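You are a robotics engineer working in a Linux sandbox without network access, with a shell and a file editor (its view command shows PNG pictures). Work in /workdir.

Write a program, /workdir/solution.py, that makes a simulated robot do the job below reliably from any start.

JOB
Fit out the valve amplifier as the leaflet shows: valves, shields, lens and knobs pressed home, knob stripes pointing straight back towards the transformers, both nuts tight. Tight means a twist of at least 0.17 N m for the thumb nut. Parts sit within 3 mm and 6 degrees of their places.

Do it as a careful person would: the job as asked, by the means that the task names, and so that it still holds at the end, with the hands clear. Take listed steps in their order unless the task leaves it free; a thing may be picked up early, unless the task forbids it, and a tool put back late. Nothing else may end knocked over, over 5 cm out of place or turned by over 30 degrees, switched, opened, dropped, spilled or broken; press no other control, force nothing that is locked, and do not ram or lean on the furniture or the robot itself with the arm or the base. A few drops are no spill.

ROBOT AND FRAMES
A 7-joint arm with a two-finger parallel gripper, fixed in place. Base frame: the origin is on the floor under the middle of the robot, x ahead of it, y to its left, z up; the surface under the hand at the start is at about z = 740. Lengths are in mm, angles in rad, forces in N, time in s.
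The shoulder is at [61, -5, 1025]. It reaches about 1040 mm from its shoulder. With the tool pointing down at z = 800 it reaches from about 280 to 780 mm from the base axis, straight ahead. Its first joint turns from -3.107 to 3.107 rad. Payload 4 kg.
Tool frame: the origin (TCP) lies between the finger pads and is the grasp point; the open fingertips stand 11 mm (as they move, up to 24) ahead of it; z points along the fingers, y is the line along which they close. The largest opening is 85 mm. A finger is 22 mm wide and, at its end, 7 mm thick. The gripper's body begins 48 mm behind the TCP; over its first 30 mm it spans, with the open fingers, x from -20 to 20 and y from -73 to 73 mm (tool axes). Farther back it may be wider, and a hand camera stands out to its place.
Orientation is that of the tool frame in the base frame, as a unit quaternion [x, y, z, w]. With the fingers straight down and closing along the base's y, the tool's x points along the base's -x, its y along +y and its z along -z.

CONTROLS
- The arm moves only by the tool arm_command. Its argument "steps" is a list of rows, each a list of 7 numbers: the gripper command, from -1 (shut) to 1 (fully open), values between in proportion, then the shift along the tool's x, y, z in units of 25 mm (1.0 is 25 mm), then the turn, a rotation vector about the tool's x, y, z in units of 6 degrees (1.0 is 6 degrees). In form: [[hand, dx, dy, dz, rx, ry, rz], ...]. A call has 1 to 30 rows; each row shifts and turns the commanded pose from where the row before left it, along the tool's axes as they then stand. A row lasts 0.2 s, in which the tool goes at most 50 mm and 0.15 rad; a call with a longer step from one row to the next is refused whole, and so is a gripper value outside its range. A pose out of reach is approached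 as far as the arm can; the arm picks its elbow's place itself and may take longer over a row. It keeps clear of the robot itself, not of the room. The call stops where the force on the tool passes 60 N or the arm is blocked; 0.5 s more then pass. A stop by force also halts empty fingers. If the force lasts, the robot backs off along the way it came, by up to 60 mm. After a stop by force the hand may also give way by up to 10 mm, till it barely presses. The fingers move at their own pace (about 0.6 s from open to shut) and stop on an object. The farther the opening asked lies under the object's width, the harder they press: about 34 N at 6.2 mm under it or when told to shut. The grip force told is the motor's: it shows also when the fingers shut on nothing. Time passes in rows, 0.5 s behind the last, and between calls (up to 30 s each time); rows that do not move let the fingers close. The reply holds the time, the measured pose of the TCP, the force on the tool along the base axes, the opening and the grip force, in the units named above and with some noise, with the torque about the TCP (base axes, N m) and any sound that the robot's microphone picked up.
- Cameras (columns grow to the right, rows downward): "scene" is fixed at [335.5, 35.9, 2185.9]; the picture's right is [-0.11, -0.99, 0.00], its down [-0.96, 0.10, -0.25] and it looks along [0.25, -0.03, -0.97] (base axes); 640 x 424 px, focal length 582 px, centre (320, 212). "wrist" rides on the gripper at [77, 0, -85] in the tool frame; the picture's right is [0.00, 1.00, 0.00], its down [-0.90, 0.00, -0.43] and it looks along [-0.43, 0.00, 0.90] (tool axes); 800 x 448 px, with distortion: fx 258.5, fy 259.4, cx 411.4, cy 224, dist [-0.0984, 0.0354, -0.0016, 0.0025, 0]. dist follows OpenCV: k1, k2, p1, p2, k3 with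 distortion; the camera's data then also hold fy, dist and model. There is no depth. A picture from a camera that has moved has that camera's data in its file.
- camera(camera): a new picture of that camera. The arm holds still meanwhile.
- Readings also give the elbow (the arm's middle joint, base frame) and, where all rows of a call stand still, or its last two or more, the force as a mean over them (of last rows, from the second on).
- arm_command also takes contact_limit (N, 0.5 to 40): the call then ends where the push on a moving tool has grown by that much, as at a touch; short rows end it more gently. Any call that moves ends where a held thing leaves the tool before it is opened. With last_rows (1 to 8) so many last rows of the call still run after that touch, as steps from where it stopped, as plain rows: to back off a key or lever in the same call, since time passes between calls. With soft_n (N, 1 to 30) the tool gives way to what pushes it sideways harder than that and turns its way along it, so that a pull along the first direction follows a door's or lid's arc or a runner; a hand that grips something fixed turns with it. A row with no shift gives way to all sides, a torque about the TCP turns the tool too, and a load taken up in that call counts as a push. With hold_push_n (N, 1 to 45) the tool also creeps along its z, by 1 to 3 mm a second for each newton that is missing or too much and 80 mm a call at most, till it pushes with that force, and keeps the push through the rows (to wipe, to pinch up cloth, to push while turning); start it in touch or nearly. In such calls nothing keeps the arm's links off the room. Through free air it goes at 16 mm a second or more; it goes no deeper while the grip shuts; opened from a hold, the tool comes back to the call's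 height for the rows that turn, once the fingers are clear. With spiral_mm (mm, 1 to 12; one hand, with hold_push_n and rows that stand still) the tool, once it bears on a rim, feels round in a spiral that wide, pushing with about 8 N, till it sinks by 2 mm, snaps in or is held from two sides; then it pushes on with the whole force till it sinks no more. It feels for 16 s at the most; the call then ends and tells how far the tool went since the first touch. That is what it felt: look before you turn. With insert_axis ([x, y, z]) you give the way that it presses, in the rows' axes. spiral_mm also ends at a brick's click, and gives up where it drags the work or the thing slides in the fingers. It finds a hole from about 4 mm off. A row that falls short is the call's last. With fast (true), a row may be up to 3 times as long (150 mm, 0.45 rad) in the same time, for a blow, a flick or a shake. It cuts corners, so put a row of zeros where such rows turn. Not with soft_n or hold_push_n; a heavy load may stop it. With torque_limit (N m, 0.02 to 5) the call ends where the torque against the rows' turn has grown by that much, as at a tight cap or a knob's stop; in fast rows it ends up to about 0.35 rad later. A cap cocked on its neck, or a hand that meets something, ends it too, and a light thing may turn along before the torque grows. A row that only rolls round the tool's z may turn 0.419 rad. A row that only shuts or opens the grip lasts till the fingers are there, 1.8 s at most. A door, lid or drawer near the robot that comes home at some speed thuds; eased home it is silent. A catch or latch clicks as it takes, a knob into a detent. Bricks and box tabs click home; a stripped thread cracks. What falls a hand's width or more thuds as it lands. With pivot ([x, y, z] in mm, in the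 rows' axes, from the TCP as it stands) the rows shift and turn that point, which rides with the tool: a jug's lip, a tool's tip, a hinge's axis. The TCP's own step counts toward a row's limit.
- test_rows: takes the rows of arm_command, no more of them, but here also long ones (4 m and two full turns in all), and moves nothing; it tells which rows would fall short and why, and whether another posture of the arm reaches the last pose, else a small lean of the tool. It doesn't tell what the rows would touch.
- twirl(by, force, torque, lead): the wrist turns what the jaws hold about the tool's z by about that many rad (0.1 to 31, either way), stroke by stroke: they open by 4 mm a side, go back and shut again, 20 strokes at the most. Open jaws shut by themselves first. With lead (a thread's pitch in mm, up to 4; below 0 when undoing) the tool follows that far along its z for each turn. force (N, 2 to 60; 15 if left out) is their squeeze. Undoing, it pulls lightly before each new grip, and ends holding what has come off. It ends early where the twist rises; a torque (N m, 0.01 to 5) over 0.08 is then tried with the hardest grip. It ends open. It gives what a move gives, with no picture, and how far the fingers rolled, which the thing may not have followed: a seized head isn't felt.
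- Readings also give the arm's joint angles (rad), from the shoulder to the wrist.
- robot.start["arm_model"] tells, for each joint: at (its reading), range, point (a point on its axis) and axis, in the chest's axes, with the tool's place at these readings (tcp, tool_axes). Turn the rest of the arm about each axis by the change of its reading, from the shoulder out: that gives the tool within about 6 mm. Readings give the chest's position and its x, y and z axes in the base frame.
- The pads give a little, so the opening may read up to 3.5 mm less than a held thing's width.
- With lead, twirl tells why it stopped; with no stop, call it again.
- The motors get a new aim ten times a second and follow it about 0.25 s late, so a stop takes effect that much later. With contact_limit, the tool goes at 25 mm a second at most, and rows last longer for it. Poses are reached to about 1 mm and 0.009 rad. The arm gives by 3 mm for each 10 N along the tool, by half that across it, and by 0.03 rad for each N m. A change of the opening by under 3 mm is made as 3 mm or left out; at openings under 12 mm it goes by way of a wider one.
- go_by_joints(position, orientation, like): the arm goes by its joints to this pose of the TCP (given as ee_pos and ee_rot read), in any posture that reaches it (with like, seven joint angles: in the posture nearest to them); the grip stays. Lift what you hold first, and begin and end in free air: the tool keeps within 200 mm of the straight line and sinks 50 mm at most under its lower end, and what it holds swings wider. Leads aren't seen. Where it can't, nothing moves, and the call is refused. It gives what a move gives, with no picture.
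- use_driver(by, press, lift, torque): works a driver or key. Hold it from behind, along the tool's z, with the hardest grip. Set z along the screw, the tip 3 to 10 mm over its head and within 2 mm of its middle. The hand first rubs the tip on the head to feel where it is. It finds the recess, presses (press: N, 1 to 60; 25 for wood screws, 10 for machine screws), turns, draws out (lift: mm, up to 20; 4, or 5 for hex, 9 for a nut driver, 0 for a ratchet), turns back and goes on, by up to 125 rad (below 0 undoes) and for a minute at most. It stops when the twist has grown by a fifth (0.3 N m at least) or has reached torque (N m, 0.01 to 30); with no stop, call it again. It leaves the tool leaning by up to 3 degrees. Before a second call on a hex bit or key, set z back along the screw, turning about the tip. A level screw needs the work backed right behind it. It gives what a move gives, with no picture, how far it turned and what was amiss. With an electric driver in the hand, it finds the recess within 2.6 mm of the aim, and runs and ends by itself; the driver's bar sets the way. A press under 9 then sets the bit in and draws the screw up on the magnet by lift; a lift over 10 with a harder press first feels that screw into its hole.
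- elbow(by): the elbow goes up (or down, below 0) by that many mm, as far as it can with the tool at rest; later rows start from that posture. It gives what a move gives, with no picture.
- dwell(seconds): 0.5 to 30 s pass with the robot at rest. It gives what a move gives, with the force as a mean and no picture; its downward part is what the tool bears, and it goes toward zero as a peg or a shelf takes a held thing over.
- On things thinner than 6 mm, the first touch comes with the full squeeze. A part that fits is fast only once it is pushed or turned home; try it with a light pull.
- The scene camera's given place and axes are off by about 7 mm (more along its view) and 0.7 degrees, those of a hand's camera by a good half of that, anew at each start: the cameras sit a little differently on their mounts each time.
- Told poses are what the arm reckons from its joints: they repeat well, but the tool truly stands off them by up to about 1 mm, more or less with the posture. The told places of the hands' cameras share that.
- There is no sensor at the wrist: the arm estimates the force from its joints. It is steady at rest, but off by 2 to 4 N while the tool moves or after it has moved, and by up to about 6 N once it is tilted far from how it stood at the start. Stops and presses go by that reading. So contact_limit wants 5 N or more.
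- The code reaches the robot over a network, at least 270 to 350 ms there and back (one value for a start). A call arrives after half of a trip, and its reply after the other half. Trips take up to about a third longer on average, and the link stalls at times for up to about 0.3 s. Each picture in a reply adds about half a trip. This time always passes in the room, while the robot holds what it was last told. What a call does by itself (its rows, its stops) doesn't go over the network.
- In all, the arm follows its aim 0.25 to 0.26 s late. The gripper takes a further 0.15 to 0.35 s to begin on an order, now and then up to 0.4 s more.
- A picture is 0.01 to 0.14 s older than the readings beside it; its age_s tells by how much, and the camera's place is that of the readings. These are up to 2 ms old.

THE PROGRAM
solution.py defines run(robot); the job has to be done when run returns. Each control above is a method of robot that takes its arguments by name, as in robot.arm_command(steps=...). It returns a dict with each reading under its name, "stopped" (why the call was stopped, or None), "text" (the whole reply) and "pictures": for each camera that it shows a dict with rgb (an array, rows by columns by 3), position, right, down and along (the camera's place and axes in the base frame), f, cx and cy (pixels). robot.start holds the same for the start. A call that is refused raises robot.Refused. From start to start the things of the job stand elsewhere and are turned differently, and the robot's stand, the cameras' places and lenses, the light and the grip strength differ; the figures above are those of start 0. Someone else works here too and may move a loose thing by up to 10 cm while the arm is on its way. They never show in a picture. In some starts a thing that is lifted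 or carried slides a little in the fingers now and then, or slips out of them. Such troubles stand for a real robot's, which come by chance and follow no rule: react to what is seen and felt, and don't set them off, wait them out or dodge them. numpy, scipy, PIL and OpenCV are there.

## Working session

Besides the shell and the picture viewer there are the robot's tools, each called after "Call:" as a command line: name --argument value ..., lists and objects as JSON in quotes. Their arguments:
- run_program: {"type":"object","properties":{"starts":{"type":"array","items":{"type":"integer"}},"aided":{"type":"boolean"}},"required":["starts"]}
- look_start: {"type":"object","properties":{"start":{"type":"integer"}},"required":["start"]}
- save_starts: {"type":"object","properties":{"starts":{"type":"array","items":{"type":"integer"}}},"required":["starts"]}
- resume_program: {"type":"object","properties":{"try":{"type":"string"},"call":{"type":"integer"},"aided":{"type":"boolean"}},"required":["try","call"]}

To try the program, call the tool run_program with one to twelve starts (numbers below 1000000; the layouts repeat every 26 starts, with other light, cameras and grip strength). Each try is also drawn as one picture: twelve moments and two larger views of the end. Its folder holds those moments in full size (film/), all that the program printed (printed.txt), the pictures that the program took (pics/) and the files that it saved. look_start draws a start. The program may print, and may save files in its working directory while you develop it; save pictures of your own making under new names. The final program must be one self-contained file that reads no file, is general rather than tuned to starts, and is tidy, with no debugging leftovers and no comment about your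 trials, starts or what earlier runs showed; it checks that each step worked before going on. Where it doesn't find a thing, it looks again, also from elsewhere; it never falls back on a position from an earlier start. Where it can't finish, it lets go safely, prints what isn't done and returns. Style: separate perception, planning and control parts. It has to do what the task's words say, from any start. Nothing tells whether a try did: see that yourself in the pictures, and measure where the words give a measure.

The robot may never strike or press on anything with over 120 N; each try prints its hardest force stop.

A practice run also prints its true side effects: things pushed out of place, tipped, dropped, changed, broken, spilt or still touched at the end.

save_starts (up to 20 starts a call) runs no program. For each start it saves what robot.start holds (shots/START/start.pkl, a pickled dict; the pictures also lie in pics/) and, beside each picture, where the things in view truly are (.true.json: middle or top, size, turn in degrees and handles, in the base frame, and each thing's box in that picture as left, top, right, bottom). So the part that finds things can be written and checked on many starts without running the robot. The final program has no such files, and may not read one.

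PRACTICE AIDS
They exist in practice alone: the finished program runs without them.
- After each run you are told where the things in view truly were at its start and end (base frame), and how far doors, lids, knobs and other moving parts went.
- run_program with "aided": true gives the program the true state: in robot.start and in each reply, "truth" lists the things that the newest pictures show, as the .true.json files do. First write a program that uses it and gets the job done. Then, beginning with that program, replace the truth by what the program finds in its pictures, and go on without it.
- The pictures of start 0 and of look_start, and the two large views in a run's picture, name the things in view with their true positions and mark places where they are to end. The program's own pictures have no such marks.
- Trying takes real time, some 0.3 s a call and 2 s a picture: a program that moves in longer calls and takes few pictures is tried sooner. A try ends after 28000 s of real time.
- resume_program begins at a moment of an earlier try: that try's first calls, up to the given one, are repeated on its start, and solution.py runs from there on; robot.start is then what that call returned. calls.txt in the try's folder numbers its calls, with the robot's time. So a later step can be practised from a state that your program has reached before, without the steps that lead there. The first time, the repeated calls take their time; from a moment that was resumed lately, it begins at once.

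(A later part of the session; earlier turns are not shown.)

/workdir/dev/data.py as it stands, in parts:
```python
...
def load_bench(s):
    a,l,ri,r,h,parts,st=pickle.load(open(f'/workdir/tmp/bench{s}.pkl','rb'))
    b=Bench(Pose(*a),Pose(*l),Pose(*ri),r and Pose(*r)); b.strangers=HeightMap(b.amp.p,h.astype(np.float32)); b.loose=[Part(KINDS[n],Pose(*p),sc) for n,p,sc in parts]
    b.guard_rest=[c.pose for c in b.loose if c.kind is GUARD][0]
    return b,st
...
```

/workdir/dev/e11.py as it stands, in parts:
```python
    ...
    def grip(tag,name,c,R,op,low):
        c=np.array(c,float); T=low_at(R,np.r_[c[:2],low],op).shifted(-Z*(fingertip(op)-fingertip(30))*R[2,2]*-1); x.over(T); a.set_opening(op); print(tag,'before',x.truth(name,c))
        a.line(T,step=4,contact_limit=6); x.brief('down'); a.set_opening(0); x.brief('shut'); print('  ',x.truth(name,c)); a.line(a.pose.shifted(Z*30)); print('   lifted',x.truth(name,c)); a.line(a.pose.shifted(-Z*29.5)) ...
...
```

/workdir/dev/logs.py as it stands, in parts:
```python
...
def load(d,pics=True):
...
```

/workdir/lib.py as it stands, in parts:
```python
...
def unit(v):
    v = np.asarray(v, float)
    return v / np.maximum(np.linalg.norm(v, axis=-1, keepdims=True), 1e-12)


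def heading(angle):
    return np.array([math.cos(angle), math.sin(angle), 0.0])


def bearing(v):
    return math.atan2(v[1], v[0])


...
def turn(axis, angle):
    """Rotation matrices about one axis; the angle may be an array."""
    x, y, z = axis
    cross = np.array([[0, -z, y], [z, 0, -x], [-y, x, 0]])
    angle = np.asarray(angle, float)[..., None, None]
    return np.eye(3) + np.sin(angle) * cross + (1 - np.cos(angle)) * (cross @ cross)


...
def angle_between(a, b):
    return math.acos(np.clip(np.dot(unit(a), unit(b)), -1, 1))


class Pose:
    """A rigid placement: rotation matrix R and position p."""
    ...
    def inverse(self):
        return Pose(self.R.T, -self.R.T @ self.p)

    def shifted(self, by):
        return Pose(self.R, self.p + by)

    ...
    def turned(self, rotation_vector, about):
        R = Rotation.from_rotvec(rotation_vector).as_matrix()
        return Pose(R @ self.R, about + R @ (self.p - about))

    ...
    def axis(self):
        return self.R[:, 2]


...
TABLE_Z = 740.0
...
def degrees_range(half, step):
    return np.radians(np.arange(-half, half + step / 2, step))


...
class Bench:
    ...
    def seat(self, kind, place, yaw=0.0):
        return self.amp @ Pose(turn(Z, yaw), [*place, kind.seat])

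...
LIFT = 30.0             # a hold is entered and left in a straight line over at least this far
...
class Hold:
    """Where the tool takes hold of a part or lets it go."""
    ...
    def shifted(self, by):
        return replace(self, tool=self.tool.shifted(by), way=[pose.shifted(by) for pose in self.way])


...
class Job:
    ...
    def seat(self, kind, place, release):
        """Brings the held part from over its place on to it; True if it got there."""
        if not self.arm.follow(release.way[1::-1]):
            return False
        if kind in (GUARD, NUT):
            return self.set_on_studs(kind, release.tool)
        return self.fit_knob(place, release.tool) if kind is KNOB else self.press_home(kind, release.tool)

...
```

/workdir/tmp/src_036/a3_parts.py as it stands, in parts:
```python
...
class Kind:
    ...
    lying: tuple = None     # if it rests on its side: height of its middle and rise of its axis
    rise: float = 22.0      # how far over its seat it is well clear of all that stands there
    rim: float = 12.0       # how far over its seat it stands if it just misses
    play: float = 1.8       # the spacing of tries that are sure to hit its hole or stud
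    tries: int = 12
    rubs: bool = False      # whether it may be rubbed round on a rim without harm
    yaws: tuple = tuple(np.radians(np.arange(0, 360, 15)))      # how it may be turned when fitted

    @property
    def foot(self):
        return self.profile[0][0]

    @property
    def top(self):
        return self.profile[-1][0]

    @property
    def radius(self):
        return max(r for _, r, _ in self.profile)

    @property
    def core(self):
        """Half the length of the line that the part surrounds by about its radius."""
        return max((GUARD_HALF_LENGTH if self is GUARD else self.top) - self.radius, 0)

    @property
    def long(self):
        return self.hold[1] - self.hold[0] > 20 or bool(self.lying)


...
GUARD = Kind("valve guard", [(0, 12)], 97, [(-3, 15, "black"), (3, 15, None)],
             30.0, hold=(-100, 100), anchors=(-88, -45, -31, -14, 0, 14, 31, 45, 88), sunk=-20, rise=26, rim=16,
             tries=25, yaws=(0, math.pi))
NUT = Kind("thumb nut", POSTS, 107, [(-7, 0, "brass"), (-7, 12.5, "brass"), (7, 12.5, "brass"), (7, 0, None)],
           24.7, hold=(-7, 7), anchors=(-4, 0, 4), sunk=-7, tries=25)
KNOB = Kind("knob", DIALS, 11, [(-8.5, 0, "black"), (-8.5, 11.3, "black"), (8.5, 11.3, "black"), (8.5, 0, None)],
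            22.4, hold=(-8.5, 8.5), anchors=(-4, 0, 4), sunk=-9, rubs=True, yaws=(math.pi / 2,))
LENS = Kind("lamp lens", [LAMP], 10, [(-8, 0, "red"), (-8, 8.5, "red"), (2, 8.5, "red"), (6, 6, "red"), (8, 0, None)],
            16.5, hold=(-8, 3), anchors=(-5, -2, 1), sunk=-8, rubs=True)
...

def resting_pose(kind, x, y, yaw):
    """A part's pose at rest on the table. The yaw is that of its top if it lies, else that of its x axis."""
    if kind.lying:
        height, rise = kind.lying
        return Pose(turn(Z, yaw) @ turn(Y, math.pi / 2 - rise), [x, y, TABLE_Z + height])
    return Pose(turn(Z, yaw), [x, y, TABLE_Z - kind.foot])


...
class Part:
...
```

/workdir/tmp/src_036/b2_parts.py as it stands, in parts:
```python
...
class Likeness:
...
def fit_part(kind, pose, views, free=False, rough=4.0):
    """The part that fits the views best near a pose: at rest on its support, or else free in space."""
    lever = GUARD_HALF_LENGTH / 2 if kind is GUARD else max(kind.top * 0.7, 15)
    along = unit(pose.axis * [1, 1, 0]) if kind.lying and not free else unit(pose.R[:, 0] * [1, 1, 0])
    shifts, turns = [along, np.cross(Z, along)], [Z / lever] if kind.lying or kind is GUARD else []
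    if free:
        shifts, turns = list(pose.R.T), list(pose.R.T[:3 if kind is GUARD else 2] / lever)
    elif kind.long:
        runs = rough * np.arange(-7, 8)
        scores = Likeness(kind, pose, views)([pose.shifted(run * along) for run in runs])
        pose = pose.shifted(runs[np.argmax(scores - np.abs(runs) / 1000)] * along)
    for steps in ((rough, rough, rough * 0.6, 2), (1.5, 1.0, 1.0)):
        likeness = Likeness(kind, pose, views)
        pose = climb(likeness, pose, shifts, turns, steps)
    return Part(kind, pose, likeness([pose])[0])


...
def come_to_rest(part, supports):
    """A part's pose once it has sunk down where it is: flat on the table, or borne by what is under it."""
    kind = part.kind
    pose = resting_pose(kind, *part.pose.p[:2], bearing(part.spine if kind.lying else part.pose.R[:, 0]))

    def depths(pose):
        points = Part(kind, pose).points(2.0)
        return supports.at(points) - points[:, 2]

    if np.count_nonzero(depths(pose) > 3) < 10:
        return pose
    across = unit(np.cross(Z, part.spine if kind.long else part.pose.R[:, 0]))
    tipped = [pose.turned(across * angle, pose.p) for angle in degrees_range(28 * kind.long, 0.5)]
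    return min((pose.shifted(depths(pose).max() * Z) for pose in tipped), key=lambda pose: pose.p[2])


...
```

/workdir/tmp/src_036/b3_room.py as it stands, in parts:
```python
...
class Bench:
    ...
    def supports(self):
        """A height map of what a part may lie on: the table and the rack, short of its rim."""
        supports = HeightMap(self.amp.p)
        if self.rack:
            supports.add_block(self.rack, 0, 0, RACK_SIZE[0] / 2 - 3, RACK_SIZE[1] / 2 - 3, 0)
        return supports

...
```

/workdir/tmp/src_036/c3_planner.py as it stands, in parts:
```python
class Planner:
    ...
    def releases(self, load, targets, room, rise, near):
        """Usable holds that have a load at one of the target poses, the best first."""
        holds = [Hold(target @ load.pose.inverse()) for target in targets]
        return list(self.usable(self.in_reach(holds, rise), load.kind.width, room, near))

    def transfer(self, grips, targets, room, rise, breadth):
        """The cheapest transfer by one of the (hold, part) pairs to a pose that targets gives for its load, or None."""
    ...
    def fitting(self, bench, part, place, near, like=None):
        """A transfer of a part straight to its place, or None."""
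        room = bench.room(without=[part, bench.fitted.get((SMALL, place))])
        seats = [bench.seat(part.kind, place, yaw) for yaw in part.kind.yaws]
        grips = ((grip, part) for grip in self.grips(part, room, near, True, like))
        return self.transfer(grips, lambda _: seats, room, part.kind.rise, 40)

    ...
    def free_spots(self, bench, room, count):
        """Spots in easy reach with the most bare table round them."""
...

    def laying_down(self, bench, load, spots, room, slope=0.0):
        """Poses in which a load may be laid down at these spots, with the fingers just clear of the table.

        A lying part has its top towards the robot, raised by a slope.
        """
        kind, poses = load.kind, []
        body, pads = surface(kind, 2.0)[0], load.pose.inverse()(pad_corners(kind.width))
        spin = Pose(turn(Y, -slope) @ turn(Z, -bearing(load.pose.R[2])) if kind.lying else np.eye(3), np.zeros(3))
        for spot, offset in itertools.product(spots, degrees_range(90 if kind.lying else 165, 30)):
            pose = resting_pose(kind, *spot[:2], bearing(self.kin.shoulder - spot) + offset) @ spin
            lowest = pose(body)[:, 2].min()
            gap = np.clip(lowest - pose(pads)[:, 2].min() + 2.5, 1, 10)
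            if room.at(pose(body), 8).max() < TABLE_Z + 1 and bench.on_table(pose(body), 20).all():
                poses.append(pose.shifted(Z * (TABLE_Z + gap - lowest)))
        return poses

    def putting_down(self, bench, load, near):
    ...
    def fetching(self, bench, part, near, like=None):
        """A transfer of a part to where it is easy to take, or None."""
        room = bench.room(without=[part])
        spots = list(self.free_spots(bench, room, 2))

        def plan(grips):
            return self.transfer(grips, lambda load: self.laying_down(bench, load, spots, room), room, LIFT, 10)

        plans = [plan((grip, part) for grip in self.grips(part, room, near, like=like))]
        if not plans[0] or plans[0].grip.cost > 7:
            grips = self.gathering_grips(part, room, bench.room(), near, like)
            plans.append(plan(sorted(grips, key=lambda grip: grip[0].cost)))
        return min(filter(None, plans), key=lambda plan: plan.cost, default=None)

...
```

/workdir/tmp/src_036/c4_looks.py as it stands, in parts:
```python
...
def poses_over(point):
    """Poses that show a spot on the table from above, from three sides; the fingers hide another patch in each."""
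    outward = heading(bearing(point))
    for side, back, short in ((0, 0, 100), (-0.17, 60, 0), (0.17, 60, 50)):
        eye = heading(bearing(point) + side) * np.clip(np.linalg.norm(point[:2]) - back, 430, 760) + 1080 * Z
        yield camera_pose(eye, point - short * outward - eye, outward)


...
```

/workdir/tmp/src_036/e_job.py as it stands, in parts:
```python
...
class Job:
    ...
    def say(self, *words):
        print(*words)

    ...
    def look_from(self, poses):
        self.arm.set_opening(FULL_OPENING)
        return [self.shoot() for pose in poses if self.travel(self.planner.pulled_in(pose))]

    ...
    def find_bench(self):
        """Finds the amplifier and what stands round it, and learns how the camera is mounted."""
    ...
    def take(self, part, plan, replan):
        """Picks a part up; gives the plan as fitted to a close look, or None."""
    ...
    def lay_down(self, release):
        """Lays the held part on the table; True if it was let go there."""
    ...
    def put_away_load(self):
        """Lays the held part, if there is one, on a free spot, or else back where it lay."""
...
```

```bash
cd /workdir; cat src/b1_view.py
```

```text
# ======================================================================================
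# Perception
# ======================================================================================


class Lens:
    """A camera's place and optics. The correction of its mounting is a shift and a turn in its own axes."""

    def __init__(self, picture, correction):
        told = Pose(axes_from(picture["along"], np.array(picture["right"])), picture["position"])
        self.error = Pose(Rotation.from_rotvec(correction[3:]).as_matrix(), correction[:3])
        self.pose = told @ self.error
        self.focal = np.array([picture["f"], picture.get("fy", picture["f"])])
        self.centre = np.array([picture["cx"], picture["cy"]]) - 0.5
        self.distortion = np.array(picture.get("dist", np.zeros(5)), float)

    def project(self, points):
        """Pixels of points in the base frame; those behind the camera land far outside the picture."""
        return self.project_local((np.asarray(points, float) - self.pose.p) @ self.pose.R)

    def project_local(self, local):
        depth = np.maximum(local[..., 2], 1e-3)
        x, y = np.clip(local[..., 0] / depth, -4, 4), np.clip(local[..., 1] / depth, -4, 4)
        k1, k2, p1, p2 = self.distortion[:4]
        r2 = x * x + y * y
        radial = 1 + r2 * (k1 + k2 * r2)
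        bent = np.stack([x * radial + 2 * p1 * x * y + p2 * (r2 + 2 * x * x),
                         y * radial + 2 * p2 * x * y + p1 * (r2 + 2 * y * y)], -1)
        return bent * self.focal + self.centre


def sample(image, pixels, outside=0.0):
    """Image values at an array of (column, row) positions with two leading dimensions."""
    pixels = np.asarray(pixels, np.float32)
    return cv2.remap(image, pixels[..., 0], pixels[..., 1], cv2.INTER_LINEAR, borderValue=(outside,) * 3)


def plane_grid(frame, half_x, half_y, step):
    """Points on a frame's xy plane: rows run along its y, columns along its x."""
    x, y = (np.arange(-round(half / step), round(half / step) + 1) * step for half in (half_x, half_y))
    return frame.p + x[None, :, None] * frame.R[:, 0] + y[:, None, None] * frame.R[:, 1]


def fill_hull(mask, pixels, value):
    cv2.fillConvexPoly(mask, cv2.convexHull(np.clip(pixels, -3000, 3000).round().astype(np.int32)), value)


COLOURS = ["wood", "black", "glass", "dome", "pins", "steel", "hollow", "orange", "red", "brass"]


def ramp(value, zero, one):
    return np.clip((value - zero) / (one - zero), 0, 1)


def colour_fits(light, redness, yellowness):
    """How well tones fit each of COLOURS, from 0 to 1. Wood is at zero in all three."""
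    grey = ramp(yellowness, -0.05, -0.17) * ramp(redness, 0.15, 0.05)
    dull = ramp(yellowness, 0.45, 0.3) * ramp(redness, 0.3, 0.2)
    dark = ramp(light, -0.4, -0.8) * dull
    dim = ramp(light, -0.15, -0.4) * dull
    glare = ramp(light, 0.15, 0.35) * ramp(redness, -0.05, -0.13) * ramp(yellowness, -0.22, -0.08)
    wood = ramp(np.abs(yellowness), 0.18, 0.1) * ramp(np.abs(redness), 0.13, 0.07) * ramp(light, -0.75, -0.4)
    return [wood,
            np.maximum(dark, 0.5 * grey),
            np.maximum(grey * ramp(light, 0.3, -0.3).clip(0.5), 0.6 * dim) * ramp(light, -1.2, -0.85),
            ramp(light, -0.3, -0.65) * dull,
            np.maximum(grey, 0.5 * dim),
            np.maximum(grey, 0.4 * dim) * ramp(light, -0.7, -0.45),
            np.maximum(dark, 0.5 * np.maximum(grey, dim)),
            ramp(redness, 0.12, 0.3) * ramp(redness, 0.85, 0.65) * ramp(yellowness, -0.2, 0),
            ramp(redness, 0.3, 0.7),
            np.maximum(ramp(yellowness, 0.15, 0.45) * ramp(redness, 0.38, 0.24), glare)]


class View:
    """A picture of the hand camera, with the parts of it that the hand does not hide."""

    def __init__(self, picture, opening, correction):
        self.picture, self.opening = picture, opening
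        self.rgb = picture["rgb"]
        self.correct(correction)

    def correct(self, correction):
        self.lens = Lens(self.picture, correction)
        to_camera = (CAMERA_ON_HAND @ self.lens.error).inverse()
        fingers = [loft_points(piece, 20) * side for piece in finger_pieces(self.opening)
                   for side in ([1, 1, 1], [1, -1, 1])]
        hidden = np.zeros(self.rgb.shape[:2], np.uint8)
        for points in fingers + [loft_points(piece, 20) for piece in HAND_PIECES]:
            fill_hull(hidden, self.lens.project_local(to_camera(points)), 1)
        margin = 9 if np.any(correction) else 35
        self.clear = 1 - cv2.dilate(hidden, np.ones((margin, margin), np.uint8)).astype(np.float32)

    def tones(self):
        """Per pixel: brightness, red over green and green over blue, as logarithms, each against the wood nearby."""
        red, green, blue = cv2.split(np.log(cv2.GaussianBlur(self.rgb.astype(np.float32), (0, 0), 0.5) + 8))
        tones = cv2.merge([(red + 2 * green + blue) / 4, red - green, green - blue])
        coarse = tones[2::4, 2::4]
        wood = (self.clear[2::4, 2::4] > 0) & np.all((coarse > [3.8, 0.13, 0.28]) & (coarse < [6, 0.45, 0.7]), axis=2)
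        typical = np.array([4.7, 0.26, 0.46])
        if wood.sum() > 200:
            wood &= coarse[..., 2] > np.percentile(coarse[wood, 2], 92) - 0.17      # the wall is greyer
            typical = np.median(coarse[wood], axis=0)
        weight = (wood & np.all(np.abs(coarse - typical) < [1, 0.07, 0.14], axis=2)).astype(np.float32)
        nearby = ((cv2.GaussianBlur(coarse * weight[..., None], (0, 0), 10) + 0.01 * typical)
                  / (cv2.GaussianBlur(weight, (0, 0), 10) + 0.01)[..., None])
        return tones - cv2.resize(nearby.astype(np.float32), tones.shape[1::-1])

    def colours(self):
        """One layer for each of COLOURS, stacked row-wise: how well each pixel fits it, from 0 to 255."""
        return (np.vstack(colour_fits(*cv2.split(self.tones()))) * 255).astype(np.uint8)

    def bare(self):
        """Where the picture shows plain wood; a pale thing in the shade is a little darker and greyer."""
        light, _, yellowness = cv2.split(cv2.blur(self.tones(), (3, 3)))
        wood = (self.colours[:len(self.rgb)] > 128) & (np.maximum(light, yellowness) > -0.05)
        return cv2.erode(wood.astype(np.uint8), np.ones((3, 3)))

    def colour_at(self, points, layers):
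        """How well the points fit the given layers of COLOURS, from 0 to 1."""
        pixels = self.lens.project(points)
        rows = len(self.rgb)
        pixels[..., 1] = np.clip(pixels[..., 1], 0, rows - 1) + rows * layers
        return sample(self.colours, pixels) / np.float32(255)

    def cover(self, mask, points, value):
        """Paints the outline of a convex thing, given by points on it, into a mask of the picture."""
        ahead = unit(points - self.lens.pose.p) @ self.lens.pose.axis > 0.35
        if np.count_nonzero(ahead) > 2:
            fill_hull(mask, self.lens.project(points[ahead]), value)

    def flatten(self, image, points):
        """An image's values at a grid of points, and where these are in clear view."""
        pixels = self.lens.project(points)
        return sample(image.astype(np.float32), pixels), sample(self.clear, pixels) > 0.99


# ---- The amplifier and the camera's mounting ----


def deck_print(x, y):
    """The brightness of the amplifier's deck at these points, seen from above, and where it counts."""
    def within(places, radius):
        return np.min([np.hypot(x - a, y - b) for a, b in places], axis=0) < radius

    shade = np.where(np.abs(y) < 111, np.where(np.abs(x) < 148, 1.0, np.where(np.abs(x) < 162, 0.15, 0.5)), 0.5)
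    shade[within(RINGS, 21) & ~within(RINGS, 16.8)] = 0.1
    shade[within(COLLARS, 12) | within(DIALS + [LAMP], 4)] = 0.5
    for a, b in TRANSFORMERS:
        shade[(np.abs(x - a) < 39) & (np.abs(y - b) < 25)] = 0.1
    return shade, (np.abs(x) < 170) & (np.abs(y + 10) < 115)


def best_match(image, template, mask=None):
    """The best correlation, and its (x, y) offset from the image's middle in pixels."""
    scores = np.nan_to_num(cv2.matchTemplate(image, template, cv2.TM_CCOEFF_NORMED, mask=mask), posinf=0, neginf=0)
    _, score, _, (u, v) = cv2.minMaxLoc(scores)
    if not (0 < u < scores.shape[1] - 1 and 0 < v < scores.shape[0] - 1):
        return 0.0, np.zeros(2)
    peak = [at + 0.5 * (before - after) / min(before + after - 2 * score, -1e-9)
            for at, (before, _, after) in ((u, scores[v, u - 1:u + 2]), (v, scores[v - 1:v + 2, u]))]
    return score, np.array(peak) - (np.array(scores.shape[::-1]) - 1) / 2


def slide_and_turn(image, frame, step, drawing, half, yaws):
    """Matches a drawing, which gives a shade and a mask for points, to an image taken over a frame's plane.

    Gives the best correlation and the drawing's pose there.
    """
    best = 0.0, frame
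    for yaw in yaws:
        x, y, _ = plane_grid(Pose(turn(Z, -yaw), np.zeros(3)), half, half, step).transpose(2, 0, 1)
        shade, mask = (layer.astype(np.float32) for layer in drawing(x, y))
        score, offset = best_match(image.astype(np.float32), cv2.GaussianBlur(shade, (0, 0), 0.8), mask)
        if score > best[0]:
            best = score, frame @ Pose(turn(Z, yaw), np.append(offset * step, 0))
    return best


def degrees_range(half, step):
    return np.radians(np.arange(-half, half + step / 2, step))


def match_deck(view, guess, span, step, yaws):
    """Looks for the deck's print round a guess; gives the best score and pose."""
    grid = plane_grid(guess, span + 200, span + 200, step)
    blue, clear = view.flatten(np.sqrt(view.rgb[..., 2], dtype=np.float32), grid)
    if clear.sum() * step ** 2 < 4e4:
        return 0.0, guess
    return slide_and_turn(np.where(clear, blue, np.median(blue[clear])), guess, step, deck_print, 200, yaws)


def find_amplifier(view):
    """How well the amplifier's deck shows in a picture, up to 1, and its rough pose."""
    ahead = Pose(np.eye(3), np.append(view.lens.pose.p[:2] * 1.3, TABLE_Z + DECK_HEIGHT))
    _, rough = match_deck(view, ahead, 600, 5.0, degrees_range(177, 6))
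    return match_deck(view, rough, 20, 2.0, degrees_range(6, 1))


def mark_template(dial, step):
    """A printed dial or socket ring as a template and its mask."""
    x, y, _ = plane_grid(Pose(np.eye(3), np.zeros(3)), 24, 24, step).transpose(2, 0, 1)
    r = np.hypot(x, y)
    ink, mask = (r > 16.8) & (r < 21), (r > 12.5) & (r < 24)
    if dial:
        ink = np.any([np.hypot(x - 14.5 * math.sin(a), y - 14.5 * math.cos(a)) < (0.8 if a else 1.5)
                      for a in degrees_range(120, 30)], axis=0)
        mask = (r > 11.8) & (r < 18) & (y > -13)
    return cv2.GaussianBlur(1 - ink.astype(np.float32), (0, 0), 0.5 / step), mask.astype(np.float32)


def find_marks(view, amp, span):
    """The dials and rings seen near their expected places, as (point on the deck, pixel) pairs.

    A wide search allows for a wrong scale, and takes only the rings.
    """
    step, found = 0.4, []
    searches = [(RINGS, False, 2, 0.4)] if span > 8 else [(DIALS, True, 1, 0.5), (RINGS, False, 2, 0.75)]
    for places, dial, channel, least in searches:
        template, mask = mark_template(dial, step)
        for x, y in places:
            frame = amp @ Pose(np.eye(3), [x, y, 0])
            patch, clear = view.flatten(view.rgb[..., channel], plane_grid(frame, 24 + span, 24 + span, step))
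            if clear.mean() > 0.9:
                score, offset = best_match(patch, template, mask)
                if score > least:
                    found.append((np.array([x, y, 0.0]), view.lens.project(frame(np.append(offset * step, 0)))))
    return found


def adjust(views, sightings, amp, correction):
    """Fits the amplifier's pose and the camera's correction to the marks seen in each view.

    The arm's told poses are slightly off in each posture, so each view may also shift a little.
    """
    seen = [(view, *map(np.array, zip(*marks))) for view, marks in zip(views, sightings) if marks]
    spread = np.array([6, 6, 12, 0.015, 0.015, 0.015])

    def unpack(v):
        return amp.turned(Z * v[3], amp.p).shifted(v[:3]), v[4:10] * spread

    def residuals(v):
        pose, mounting = unpack(v)
        errors = [(Lens(view.picture, mounting).project(pose(points) + shift) - pixels).ravel() / 0.3
                  for (view, points, pixels), shift in zip(seen, v[10:].reshape(-1, 3))]
        return np.concatenate(errors + [v[4:10], v[10:] / 0.4, [(pose.p[2] - TABLE_Z - DECK_HEIGHT) / 0.7]])

    start = np.concatenate([np.zeros(4), correction / spread, np.zeros(3 * len(seen))])
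    return unpack(least_squares(residuals, start, loss="soft_l1", f_scale=2, x_scale="jac").x)


def calibrate(views, amp):
    """The amplifier's exact pose and the camera's correction, or None if too few marks are seen."""
    correction = np.zeros(6)
    guesses = [match_deck(view, amp, 20, 2.0, degrees_range(3, 1))[1] for view in views]
    for span in (16.0, 5.0, 2.5, 2.0):
        sightings = [find_marks(view, guess, span) for view, guess in zip(views, guesses)]
        if sum(len(marks) >= 2 for marks in sightings) < 4:
            return None
        amp, correction = adjust(views, sightings, amp, correction)
        guesses = [amp] * len(views)
        for view in views:
            view.correct(correction)
    return amp, correction
```

View /workdir/tmp/a.png

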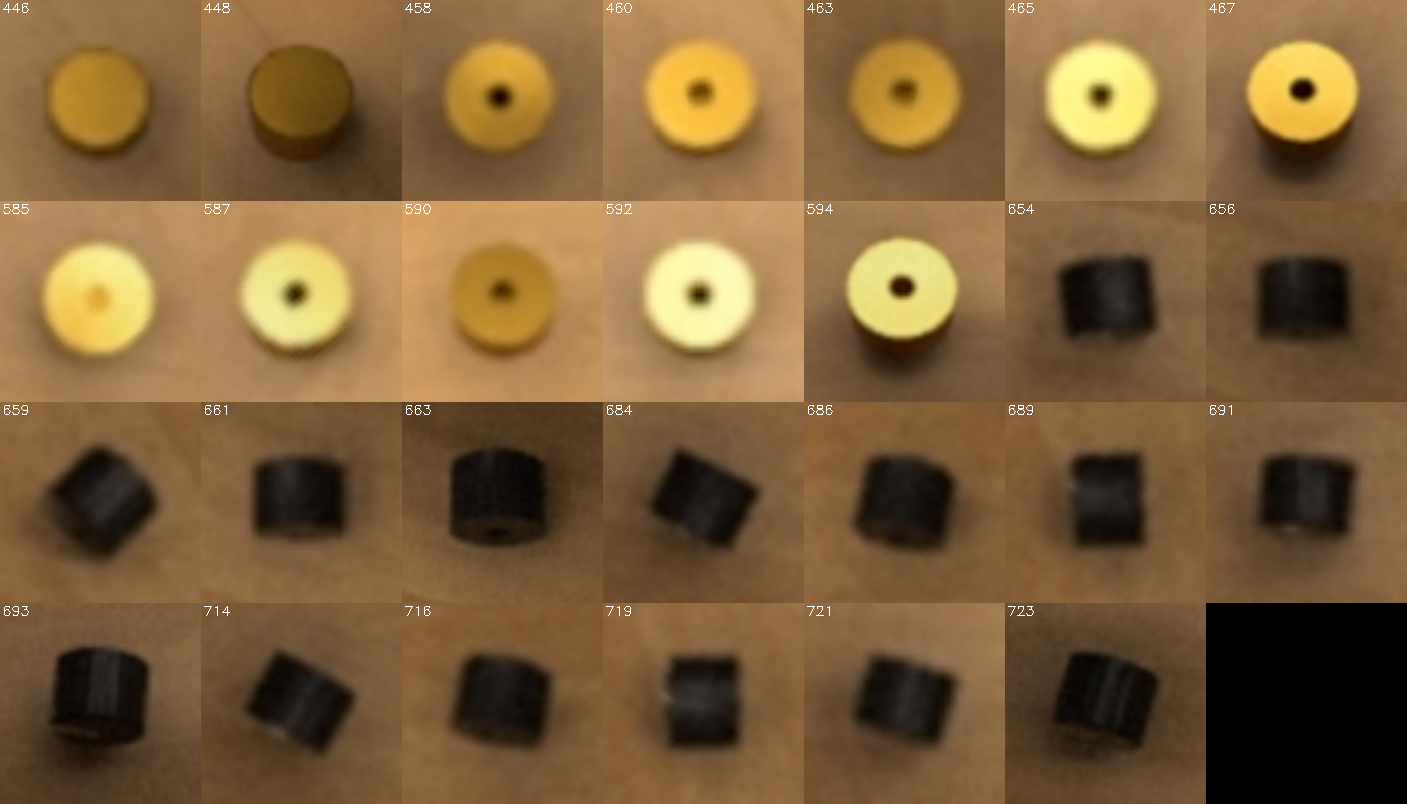

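```bash
cd /workdir; python - <<'E'
def sub(p,a,b,n=1):
    s=open(p).read(); assert s.count(a)>=1,(p,a); open(p,'w').write(s.replace(a,b))
p='src/a3_parts.py'
sub(p,'''def resting_pose(kind, x, y, yaw):
    """A part's pose at rest on the table. The yaw is that of its top if it lies, else that of its x axis."""
    if kind.lying:
        height, rise = kind.lying
        return Pose(turn(Z, yaw) @ turn(Y, math.pi / 2 - rise), [x, y, TABLE_Z + height])
    return Pose(turn(Z, yaw), [x, y, TABLE_Z - kind.foot])
''','''UPRIGHT, ON_SIDE, ON_HEAD = range(3)        # by how many quarter turns a part that should stand has tipped over


def resting_pose(kind, x, y, yaw, tipped=UPRIGHT):
    """A part's pose at rest on the table. The yaw is that of its top if it lies, else that of its x axis."""
    height, rise = kind.lying or ((-kind.foot, kind.radius, kind.top)[tipped], (1 - tipped) * math.pi / 2)
    return Pose(turn(Z, yaw) @ turn(Y, math.pi / 2 - rise), [x, y, TABLE_Z + height])
''')
sub(p,'''    @property
    def flat(self):
''','''    @property
    def tipped(self):
        return UPRIGHT if self.kind.long else round(angle_between(self.pose.axis, Z) / (math.pi / 2))

    @property
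    def lies(self):
        return bool(self.kind.lying) or self.tipped == ON_SIDE

    @property
    def yaw(self):
        return bearing(self.pose.axis if self.lies else self.pose.R[:, 0])

    @property
    def flat(self):
''')
p='src/b2_parts.py'
sub(p,'''    along = unit(pose.axis * [1, 1, 0]) if kind.lying and not free else unit(pose.R[:, 0] * [1, 1, 0])
    shifts, turns = [along, np.cross(Z, along)], [Z / lever] if kind.lying or kind is GUARD else []
''','''    along = heading(Part(kind, pose).yaw)
    shifts, turns = [along, np.cross(Z, along)], [Z / lever] if kind.long or Part(kind, pose).lies else []
''')
sub(p,'''    pose = resting_pose(kind, *part.pose.p[:2], bearing(part.spine if kind.lying else part.pose.R[:, 0]))
''','''    pose = resting_pose(kind, *part.pose.p[:2], part.yaw, part.tipped)
''')
sub(p,'''    across = unit(np.cross(Z, part.spine if kind.long else part.pose.R[:, 0]))
    tipped = [pose.turned(across * angle, pose.p) for angle in degrees_range(28 * kind.long, 0.5)]
    return min((pose.shifted(depths(pose).max() * Z) for pose in tipped), key=lambda pose: pose.p[2])
''','''    across = np.cross(Z, heading(part.yaw))
    sloping = [pose.turned(across * angle, pose.p) for angle in degrees_range(28 * kind.long, 0.5)]
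    return min((pose.shifted(depths(pose).max() * Z) for pose in sloping), key=lambda pose: pose.p[2])
''')
p='src/c3_planner.py'
sub(p,'''    def laying_down(self, bench, load, spots, room, slope=0.0):
''','''    def laying_down(self, bench, load, spots, room, slope=0.0, tipped=UPRIGHT):
''')
sub(p,'''        kind, poses = load.kind, []
''','''        kind, lies, poses = load.kind, load.kind.lying or tipped == ON_SIDE, []
''')
sub(p,'''turn(Z, -bearing(load.pose.R[2])) if kind.lying else np.eye(3), np.zeros(3))
        for spot, offset in itertools.product(spots, degrees_range(90 if kind.lying else 165, 30)):
            pose = resting_pose(kind, *spot[:2], bearing(self.kin.shoulder - spot) + offset) @ spin
''','''turn(Z, -bearing(load.pose.R[2])) if lies else np.eye(3), np.zeros(3))
        for spot, offset in itertools.product(spots, degrees_range(90 if lies else 165, 30)):
            pose = resting_pose(kind, *spot[:2], bearing(self.kin.shoulder - spot) + offset, tipped) @ spin
''')
sub(p,'''        """A transfer of a part to where it is easy to take, or None."""
        room = bench.room(without=[part])
        spots = list(self.free_spots(bench, room, 2))

        def plan(grips):
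            return self.transfer(grips, lambda load: self.laying_down(bench, load, spots, room), room, LIFT, 10)
''','''        """A transfer of a part to where it is easy to take, or None; a tipped part gets a quarter turn back."""
        room = bench.room(without=[part])
        targets = functools.partial(self.laying_down, bench, spots=list(self.free_spots(bench, room, 2)), room=room,
                                    tipped=max(part.tipped - 1, UPRIGHT))

        def plan(grips):
            return self.transfer(grips, targets, room, LIFT, 10)
''')
E
dev/build.sh lib.py; cat tmp/p1.py | head -40; cat dev/hard.py; cat dev/drops.py; cat tmp/d1.py
```

```text
import sys,time; sys.path.insert(0,'.')
from dev.data import *
def dry(s,verbose=False,kinds=LEAFLET_ORDER):
    b,st=load_bench(s); job=Job(type('R',(),{'start':st})); job.bench=b; pl=job.planner; kin=pl.kin; q=np.array(st['joint angles']); out=[]; t0=time.time(); inv=b.riser.inverse()
    for kind in LEAFLET_ORDER:
        o=[]
        for place in sorted(kind.places,key=lambda p:-np.linalg.norm(b.amp([*p,0])-kin.shoulder)):
            tag=''
            if kind not in kinds:
                b.loose.remove(next(p for p in b.loose if p.kind is kind)); b.fitted[kind,place]=Part(kind,b.seat(kind,place)); continue
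            for attempt in range(8):
                job.arm.joints=q
                action,*args=next((m for m in job.moves(kind,place,False) if m[-1]),[None])
                if not action:
                    c=next(p for p in b.loose if p.kind is kind); tag+='NONE'+str(c.pose.p.round()[:2]); b.loose.remove(c); b.fitted[kind,place]=Part(kind,b.seat(kind,place)); break
                part,pr=args[0],args[-1]
                if action.__name__=='shove':
                    run=pr.end.tool.p-pr.start.tool.p; n=np.linalg.norm(run); d=run*((0.7 if abs(unit(run)@part.spine)>.9 else .45) if pr.on_top else (n-12)/n)
                    tag+=f"{'T' if pr.on_top else 'S'}{np.linalg.norm(d):.0f}>"; tip=pr.start.tool([0,0,24]); a=(tip-part.pose.p)@part.spine
                    if verbose: print('shove',kind.name,inv(part.pose.p).round(),'run',(inv.R@run).round(),pr.on_top,'tip',inv(tip).round(),(inv.R@pr.start.tool.axis).round(2),round(pr.start.cost,1),pr.start.opening,round(math.degrees(angle_between(d,part.spine))))
                    if kind is GUARD and abs(a)>25 and abs(unit(d)@part.spine)<.1:
                        piv=part.pose.p-np.sign(a)*70*part.spine; part.pose=part.pose.turned(Z*math.atan(np.cross(np.sign(a)*part.spine,d)[2]/(70+abs(a))),piv); part.pose=part.pose.at_height(752)
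                    else: part.pose=part.pose.shifted(d)
                    continue
                done=action.__name__=='install'
                if not done: job.fetched.add(part)
                g,r,load=pr.grip,pr.release,pr.load; room=b.room(without=[part])
                q1=kin.posture(g.way[-1],g.posture,5.)[0]; q2=kin.posture(r.way[-1],r.posture,5.)[0]
                R1=pl.route(q,q1,room,85,None); R2=pl.route(q1,q2,room,kind.width,load)
                if verbose:
                    t=part.pose.inverse()@g.tool
                    print(kind.name,place,done,inv(part.pose.p).round(),'slant',round(math.degrees(angle_between(t.axis,-Z))),'roll',round(math.degrees(math.asin(g.tool.R[2,1]))),'load',load.pose.p.round(1),'open',g.opening-kind.width,r.opening-kind.width,'grip z',(inv.R@g.tool.axis).round(2),round(g.cost,1),round(r.cost,1))
                q=q2; skew=math.degrees(angle_between(Part(kind,g.tool@load.pose).spine,part.spine)); off=np.linalg.norm((g.tool@load.pose).p-part.pose.p)
                tag+=('' if done else 'f' if skew<2 and off<2 else 'w%d/%d_'%(skew,off))+(f'{pr.cost:.0f}' if pr.cost>6.5 else '.')+''.join('!' if R is None else '' for R in (R1,R2))
                part.pose=r.tool@load.pose
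                if done: b.loose.remove(part); b.fitted[kind,place]=part; break
                part.pose=come_to_rest(part,b.supports()); tag+='>'
            o.append(tag)
        if o: out.append(kind.name[:2]+' '+' '.join(o))
    print(s,f'{time.time()-t0:.0f}s',' | '.join(out),flush=True)


def _work(self):
    self.find_bench()
    b = self.bench
    far = lambda k: max((p for p in b.loose if p.kind is k), key=lambda p: np.linalg.norm(p.pose.p[:2]))
    if np.linalg.norm(far(GUARD).pose.p[:2]) > 950:
        for k in LEAFLET_ORDER[:4]:
            for place in k.places:
                b.fitted[k, place] = Part(k, b.seat(k, place))
        self.fill(GUARD, GUARD.places[0])
    else:
        others = [p.pose.p for p in b.loose if p.kind is SHIELD and p is not far(SHIELD)]
        moves = self.moves
        def only(kind, place, shove_first):
            keep = [p for p in b.loose if p.kind is SHIELD and min(np.linalg.norm(p.pose.p - o) for o in others) < 10]
            if any(p.kind is SHIELD for p in self.fetched):
                raise Unfinished("fetched")
            for p in keep:
                p.kind = _OTHER
            try:
                return [next((m for m in moves(kind, place, shove_first) if m[-1]), [None])]
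            finally:
                for p in keep:
                    p.kind = SHIELD
        self.moves = only
        self.fill(SHIELD, SHIELD.places[0])


_OTHER = replace(SHIELD, name="other")
Job.work = _work
ATTEMPTS = 9


import random as _random
def _run(self):
    self.find_bench(); arm, bench = self.arm, self.bench
    _random.seed(int(bench.amp.p[0]*100))
    for kind in [KNOB,NUT,LENS,SHIELD,GUARD,SMALL,KNOB,LENS,NUT,OUTPUT,RECTIFIER,SHIELD,GUARD,LENS]:
        for part in [p for p in bench.loose if p.kind is kind]:
            if part not in bench.loose: continue
            plan = self.planner.fitting(bench, part, kind.places[0], arm.joints) or self.planner.fetching(bench, part, arm.joints)
            if not plan or plan.grip.cost > 8 or not self.look_closely(part, plan.grip): continue
            plan = self.planner.fitting(bench, part, kind.places[0], arm.joints, plan.grip.tool) or plan
            if self.enter(plan.grip):
                arm.set_opening(0)
                rows = [r for a, b in itertools.pairwise([arm.pose, *plan.grip.way]) for r in arm.rows(a, b, 25.0)]
                k = _random.randint(1, len(rows) - 1)
                arm.opening = kind.width + 5
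                for r in rows[k:]: r[0] = arm.row()[0]
                ok = arm.holds(kind)
                arm.run_rows(rows)
                self.say("drop", kind.name, part.pose.p.round(), k, len(rows), ok)
            self.back_out(plan.grip) if arm.pose.p[2] < 990 else None
            self.look_round(part.pose.p)
Job.run = _run
DEV_LIMIT = 1700
import sys,glob,re; sys.path.insert(0,'.')
from dev.data import *
import collections
res=collections.defaultdict(list)
for d in sorted(glob.glob('runs/031_start*')):
    L=load(d); R={n:(name,a,r) for n,name,a,r in L}
    for l in open(d+'/say.txt'):
        m=re.match(r'(\d+) drop ([a-z ]+) \[(.*)\] (\d+) (\d+) (\w+)',l)
        if not m: continue
        n=int(m[1]); p=np.array(m[3].split(),float); name={'knob':'amplifier knob'}.get(m[2],m[2])
        get=lambda rng:[t for c in rng if c in R and isinstance(R[c][2],dict) and R[c][0]=='camera' for t in R[c][2].get('truth',[]) if t['name']==name]
        before={tuple(t['centre']) for t in get(range(0,n))}
        new=[t for t in get(range(n,n+12)) if tuple(t['centre']) not in before]
        same=[t for t in get(range(n,n+12)) if np.linalg.norm(t['centre']-p)<4]
        t=(new or same or [None])[0]
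        res[m[2]].append((int(m[4]),f"{m[4]}:"+('?'+d[-2:] if t is None else f"{np.linalg.norm((t['centre']-p)[:2]):.0f}"+(f"(z{t['centre'][2]:.0f} t{t['tilt']} s{d[14:]} n{n})" if abs(t['centre'][2]-p[2])>1.5 or (t['tilt']>10 and not NAMES[name].lying) else ''))))
for k,v in res.items(): print(k,len(v),' '.join(x for _,x in sorted(v)))
```

```bash
cd /workdir; cat > dev/tips.py <<'E'


def _work(self):
    self.find_bench()
    b, log = self.bench, []
    for kind in (NUT, KNOB, LENS):
        part = min((p for p in b.loose if p.kind is kind), key=lambda p: abs(np.linalg.norm(p.pose.p[:2]) - 560))
        for state in (0, 1, 2, 1, 0):
            n = self.arm.robot._n
            self.look_from(poses_over(part.pose.p))
            if len(log) % 5 == 4:
                log.append((kind.name, state, n, self.arm.robot._n, part.pose.R, part.pose.p))
                break
            if state != 1:
                part.pose = resting_pose(kind, *part.pose.p[:2], 0, ON_HEAD)
            before = set(b.loose)
            for _ in range(3):
                plan = self.planner.fetching(b, part, self.arm.joints)
                self.say(kind.name, state, part.pose.p.round(), plan and (round(plan.grip.cost, 1), round(plan.release.cost, 1), plan.load.pose.p.round(1), plan.load.pose.axis.round(2), (plan.release.tool @ plan.load.pose).p.round()))
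                plan = plan and self.take(part, plan, lambda like: self.planner.fetching(b, part, self.arm.joints, like))
                if plan or part not in b.loose:
                    break
            log.append((kind.name, state, n, self.arm.robot._n, part.pose.R, part.pose.p))
            _pickle.dump(log, open("tips.pkl", "wb"))
            if not plan or not self.lay_down(plan.release):
                self.put_away_load()
                log += [None] * (-len(log) % 5)
                break
            part = (set(b.loose) - before).pop()
    _pickle.dump(log, open("tips.pkl", "wb"))


Job.work = _work
E
cat > tmp/p5.py <<'E'
import sys,time; sys.path.insert(0,'.')
from dev.data import *
for s in map(int,sys.argv[1:]):
    b,st=load_bench(s); job=Job(type('R',(),{'start':st})); job.bench=b; pl=job.planner; q=np.array(st['joint angles'])
    for kind in (NUT,KNOB,LENS):
      for part in [p for p in b.loose if p.kind is kind][:2]:
        part.pose=resting_pose(kind,*part.pose.p[:2],0,ON_HEAD); o=f'{s} {kind.name} {part.pose.p.round()}'
        while part.tipped:
            t0=time.time(); pr=pl.fetching(b,part,q)
            if not pr: o+=' NONE'; break
            P=pr.release.tool@pr.load.pose; part.pose=P; part.pose=come_to_rest(part,b.supports())
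            o+=f' | {pr.grip.cost:.1f} {pr.release.cost:.1f} pitch {math.degrees(angle_between(pr.grip.tool.axis,-Z)):.0f}{"u" if pr.grip.tool.R[2,0]>0 else "d"}/{math.degrees(angle_between(pr.release.tool.axis,-Z)):.0f} load {pr.load.pose.p.round()} drop {P.p[2]-part.pose.p[2]:.0f} {time.time()-t0:.0f}s'
        print(o)
E
OMP_NUM_THREADS=1 python tmp/p5.py 22 16 0
```

```text
22 thumb nut [ 441. -153.  747.] | 3.2 1.1 pitch 38u/53 load [-7. -0. 20.] drop 7 2s | 3.3 0.5 pitch 45u/45 load [-2.  0. 18.] drop 9 1s
22 thumb nut [ 542. -455.  747.] | 3.3 1.1 pitch 38u/53 load [-7.  0. 20.] drop 7 1s | 3.0 0.4 pitch 45u/45 load [-2.  0. 18.] drop 9 1s
22 knob [ 670. -379.  748.] | 2.8 1.1 pitch 38u/53 load [-6.  0. 19.] drop 8 1s | 3.1 0.5 pitch 45u/45 load [-4.  0. 18.] drop 9 1s
22 knob [ 554. -399.  748.] | 2.8 1.1 pitch 38u/53 load [-6.  0. 19.] drop 8 2s | 2.8 0.3 pitch 45u/45 load [-4.  0. 18.] drop 9 1s
22 lamp lens [ 627. -369.  748.] NONE
16 thumb nut [ 391. -593.  747.] | 3.3 0.9 pitch 38u/52 load [-7.  0. 20.] drop 7 1s | 4.2 0.5 pitch 45u/45 load [-2.  0. 18.] drop 9 1s
16 thumb nut [ 442. -480.  747.] | 3.7 1.1 pitch 38u/53 load [-7.  0. 20.] drop 7 1s | 4.2 0.5 pitch 45u/45 load [-2.  0. 18.] drop 9 1s
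16 knob [ 470. -668.  748.] | 2.9 0.3 pitch 45u/45 load [-7.  0. 19.] drop 7 1s | 3.1 0.5 pitch 45u/45 load [-4.  0. 18.] drop 9 1s
16 knob [ 405. -757.  748.] | 2.9 0.4 pitch 45u/45 load [-7.  0. 19.] drop 7 1s | 2.8 0.6 pitch 45u/45 load [-4.  0. 18.] drop 9 1s
16 lamp lens [ 567. -700.  748.] | 3.5 0.4 pitch 45u/45 load [-7.  0. 20.] drop 10 1s | 6.0 0.5 pitch 60u/30 load [-8.  0. 17.] drop 10 1s
0 thumb nut [ 522. -307.  747.] | 3.3 1.0 pitch 38u/52 load [-7.  0. 20.] drop 7 1s | 3.7 0.5 pitch 45u/45 load [-2.  0. 18.] drop 9 1s
0 thumb nut [529. -40. 747.] | 3.8 1.0 pitch 38u/53 load [-7.  0. 20.] drop 7 1s | 3.3 0.5 pitch 45u/45 load [-2.  0. 18.] drop 9 1s
0 knob [ 680. -460.  748.] | 3.0 0.3 pitch 45u/45 load [-7.  0. 19.] drop 7 1s | 3.4 0.5 pitch 45u/45 load [-4. -0. 18.] drop 9 1s
0 knob [ 543. -243.  748.] | 2.7 1.0 pitch 38u/52 load [-6.  0. 19.] drop 8 2s | 3.1 0.5 pitch 45u/45 load [-4.  0. 18.] drop 9 1s
0 lamp lens [ 593. -363.  748.] NONE
```

```bash
cd /workdir; cat > dev/ed.py <<'E'
def sub(p,a,b):
    p='/workdir/src/'+p if not p.startswith(('/','src','dev','tmp')) else p
    s=open(p).read(); assert s.count(a)==1,(p,s.count(a),a); open(p,'w').write(s.replace(a,b))
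E
python - <<'E'
from dev.ed import sub
p='c3_planner.py'
sub(p,'''        """Usable holds that have a load at one of the target poses, the best first."""
        holds = [Hold(target @ load.pose.inverse()) for target in targets]
''','''        """Usable holds that have a load at one of the targets, which are (pose, cost) pairs; the best first."""
        holds = [Hold(target @ load.pose.inverse(), cost) for target, cost in targets]
''')
sub(p,"seats = [bench.seat(part.kind, place, yaw) for yaw in part.kind.yaws]","seats = [(bench.seat(part.kind, place, yaw), 0.0) for yaw in part.kind.yaws]")
sub(p,'''        """Poses in which a load may be laid down at these spots, with the fingers just clear of the table.

        A lying part has its top towards the robot, raised by a slope.
''','''        """Poses in which a load may be let go at these spots, with the fingers just clear of the table.

        Each comes with a cost for how far the load then sinks. A lying part has its top towards the robot,
        raised by a slope.
''')
sub(p,"kind, lies, poses = load.kind,","kind, lies, targets = load.kind,")
sub(p,'''                poses.append(pose.shifted(Z * (TABLE_Z + gap - lowest)))
        return poses
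''','''                targets.append((pose.shifted(Z * (TABLE_Z + gap - lowest)), 0.3 * (gap - 1)))
        return targets
''')
E
dev/build.sh lib.py; OMP_NUM_THREADS=1 python tmp/p5.py 22 16 0
```

```text
22 thumb nut [ 441. -153.  747.] | 3.2 2.7 pitch 38u/53 load [-7. -0. 20.] drop 7 2s | 3.8 1.7 pitch 45u/45 load [ 1.  0. 21.] drop 5 2s
22 thumb nut [ 542. -455.  747.] | 3.3 2.8 pitch 38u/53 load [-7.  0. 20.] drop 7 1s | 3.0 2.6 pitch 45u/45 load [-2.  0. 18.] drop 8 2s
22 knob [ 670. -379.  748.] | 2.8 3.1 pitch 38u/53 load [-6.  0. 19.] drop 8 1s | 3.6 1.7 pitch 45u/45 load [-1. -0. 21.] drop 5 1s
22 knob [ 554. -399.  748.] | 2.8 3.2 pitch 38u/53 load [-6.  0. 19.] drop 8 1s | 3.3 1.5 pitch 45u/45 load [-1.  0. 21.] drop 5 1s
22 lamp lens [ 627. -369.  748.] NONE
16 thumb nut [ 391. -593.  747.] | 3.3 2.6 pitch 38u/52 load [-7.  0. 20.] drop 7 1s | 3.8 2.9 pitch 38u/52 load [ 0. -0. 19.] drop 7 1s
16 thumb nut [ 442. -480.  747.] | 3.7 2.8 pitch 38u/53 load [-7.  0. 20.] drop 7 1s | 3.7 1.7 pitch 45u/45 load [ 1. -0. 21.] drop 5 2s
16 knob [ 470. -668.  748.] | 2.9 2.1 pitch 45u/45 load [-7.  0. 19.] drop 7 1s | 3.8 1.4 pitch 45u/45 load [-1. -0. 21.] drop 4 1s
16 knob [ 405. -757.  748.] | 2.9 2.1 pitch 45u/45 load [-7.  0. 19.] drop 7 1s | 3.5 1.7 pitch 45u/45 load [-1.  0. 21.] drop 5 1s
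16 lamp lens [ 567. -700.  748.] | 3.4 2.8 pitch 38u/53 load [-4.  0. 22.] drop 8 1s NONE
0 thumb nut [ 522. -307.  747.] | 3.3 2.7 pitch 38u/52 load [-7.  0. 20.] drop 7 1s | 3.4 2.9 pitch 38u/52 load [ 0.  0. 19.] drop 7 1s
0 thumb nut [529. -40. 747.] | 3.8 2.7 pitch 38u/53 load [-7.  0. 20.] drop 7 1s | 3.2 2.4 pitch 38u/52 load [ 1.  0. 20.] drop 5 2s
0 knob [ 680. -460.  748.] | 3.0 2.2 pitch 45u/45 load [-7.  0. 19.] drop 7 1s | 3.4 2.5 pitch 38u/52 load [-1. -0. 20.] drop 5 1s
0 knob [ 543. -243.  748.] | 2.7 3.1 pitch 38u/52 load [-6.  0. 19.] drop 8 1s | 3.6 1.7 pitch 45u/45 load [-1.  0. 21.] drop 5 1s
0 lamp lens [ 593. -363.  748.] NONE
```

```bash
cd /workdir; python - <<'E'
from dev.ed import sub
sub('c3_planner.py',"+ 2.5, 1, 10)","+ 2.5, 1, 13)")
E
dev/build.sh lib.py; OMP_NUM_THREADS=1 python tmp/p5.py 22 16 0 3 5 | grep lens; dev/build.sh solution.py dev/tips.py dev/wrap.py
```

```text
22 lamp lens [ 627. -369.  748.] NONE
16 lamp lens [ 567. -700.  748.] | 3.4 2.8 pitch 38u/53 load [-4.  0. 22.] drop 8 1s NONE
0 lamp lens [ 593. -363.  748.] NONE
3 lamp lens [ 608. -497.  748.] | 3.3 3.8 pitch 38u/53 load [-7.  0. 20.] drop 11 1s | 4.7 3.3 pitch 45u/45 load [-6. -0. 20.] drop 10 1s
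5 lamp lens [ 563. -625.  748.] | 3.4 3.0 pitch 38u/53 load [-4.  0. 22.] drop 8 1s | 4.8 3.0 pitch 30d/60 load [ 4.  0. 21.] drop 10 1s
```

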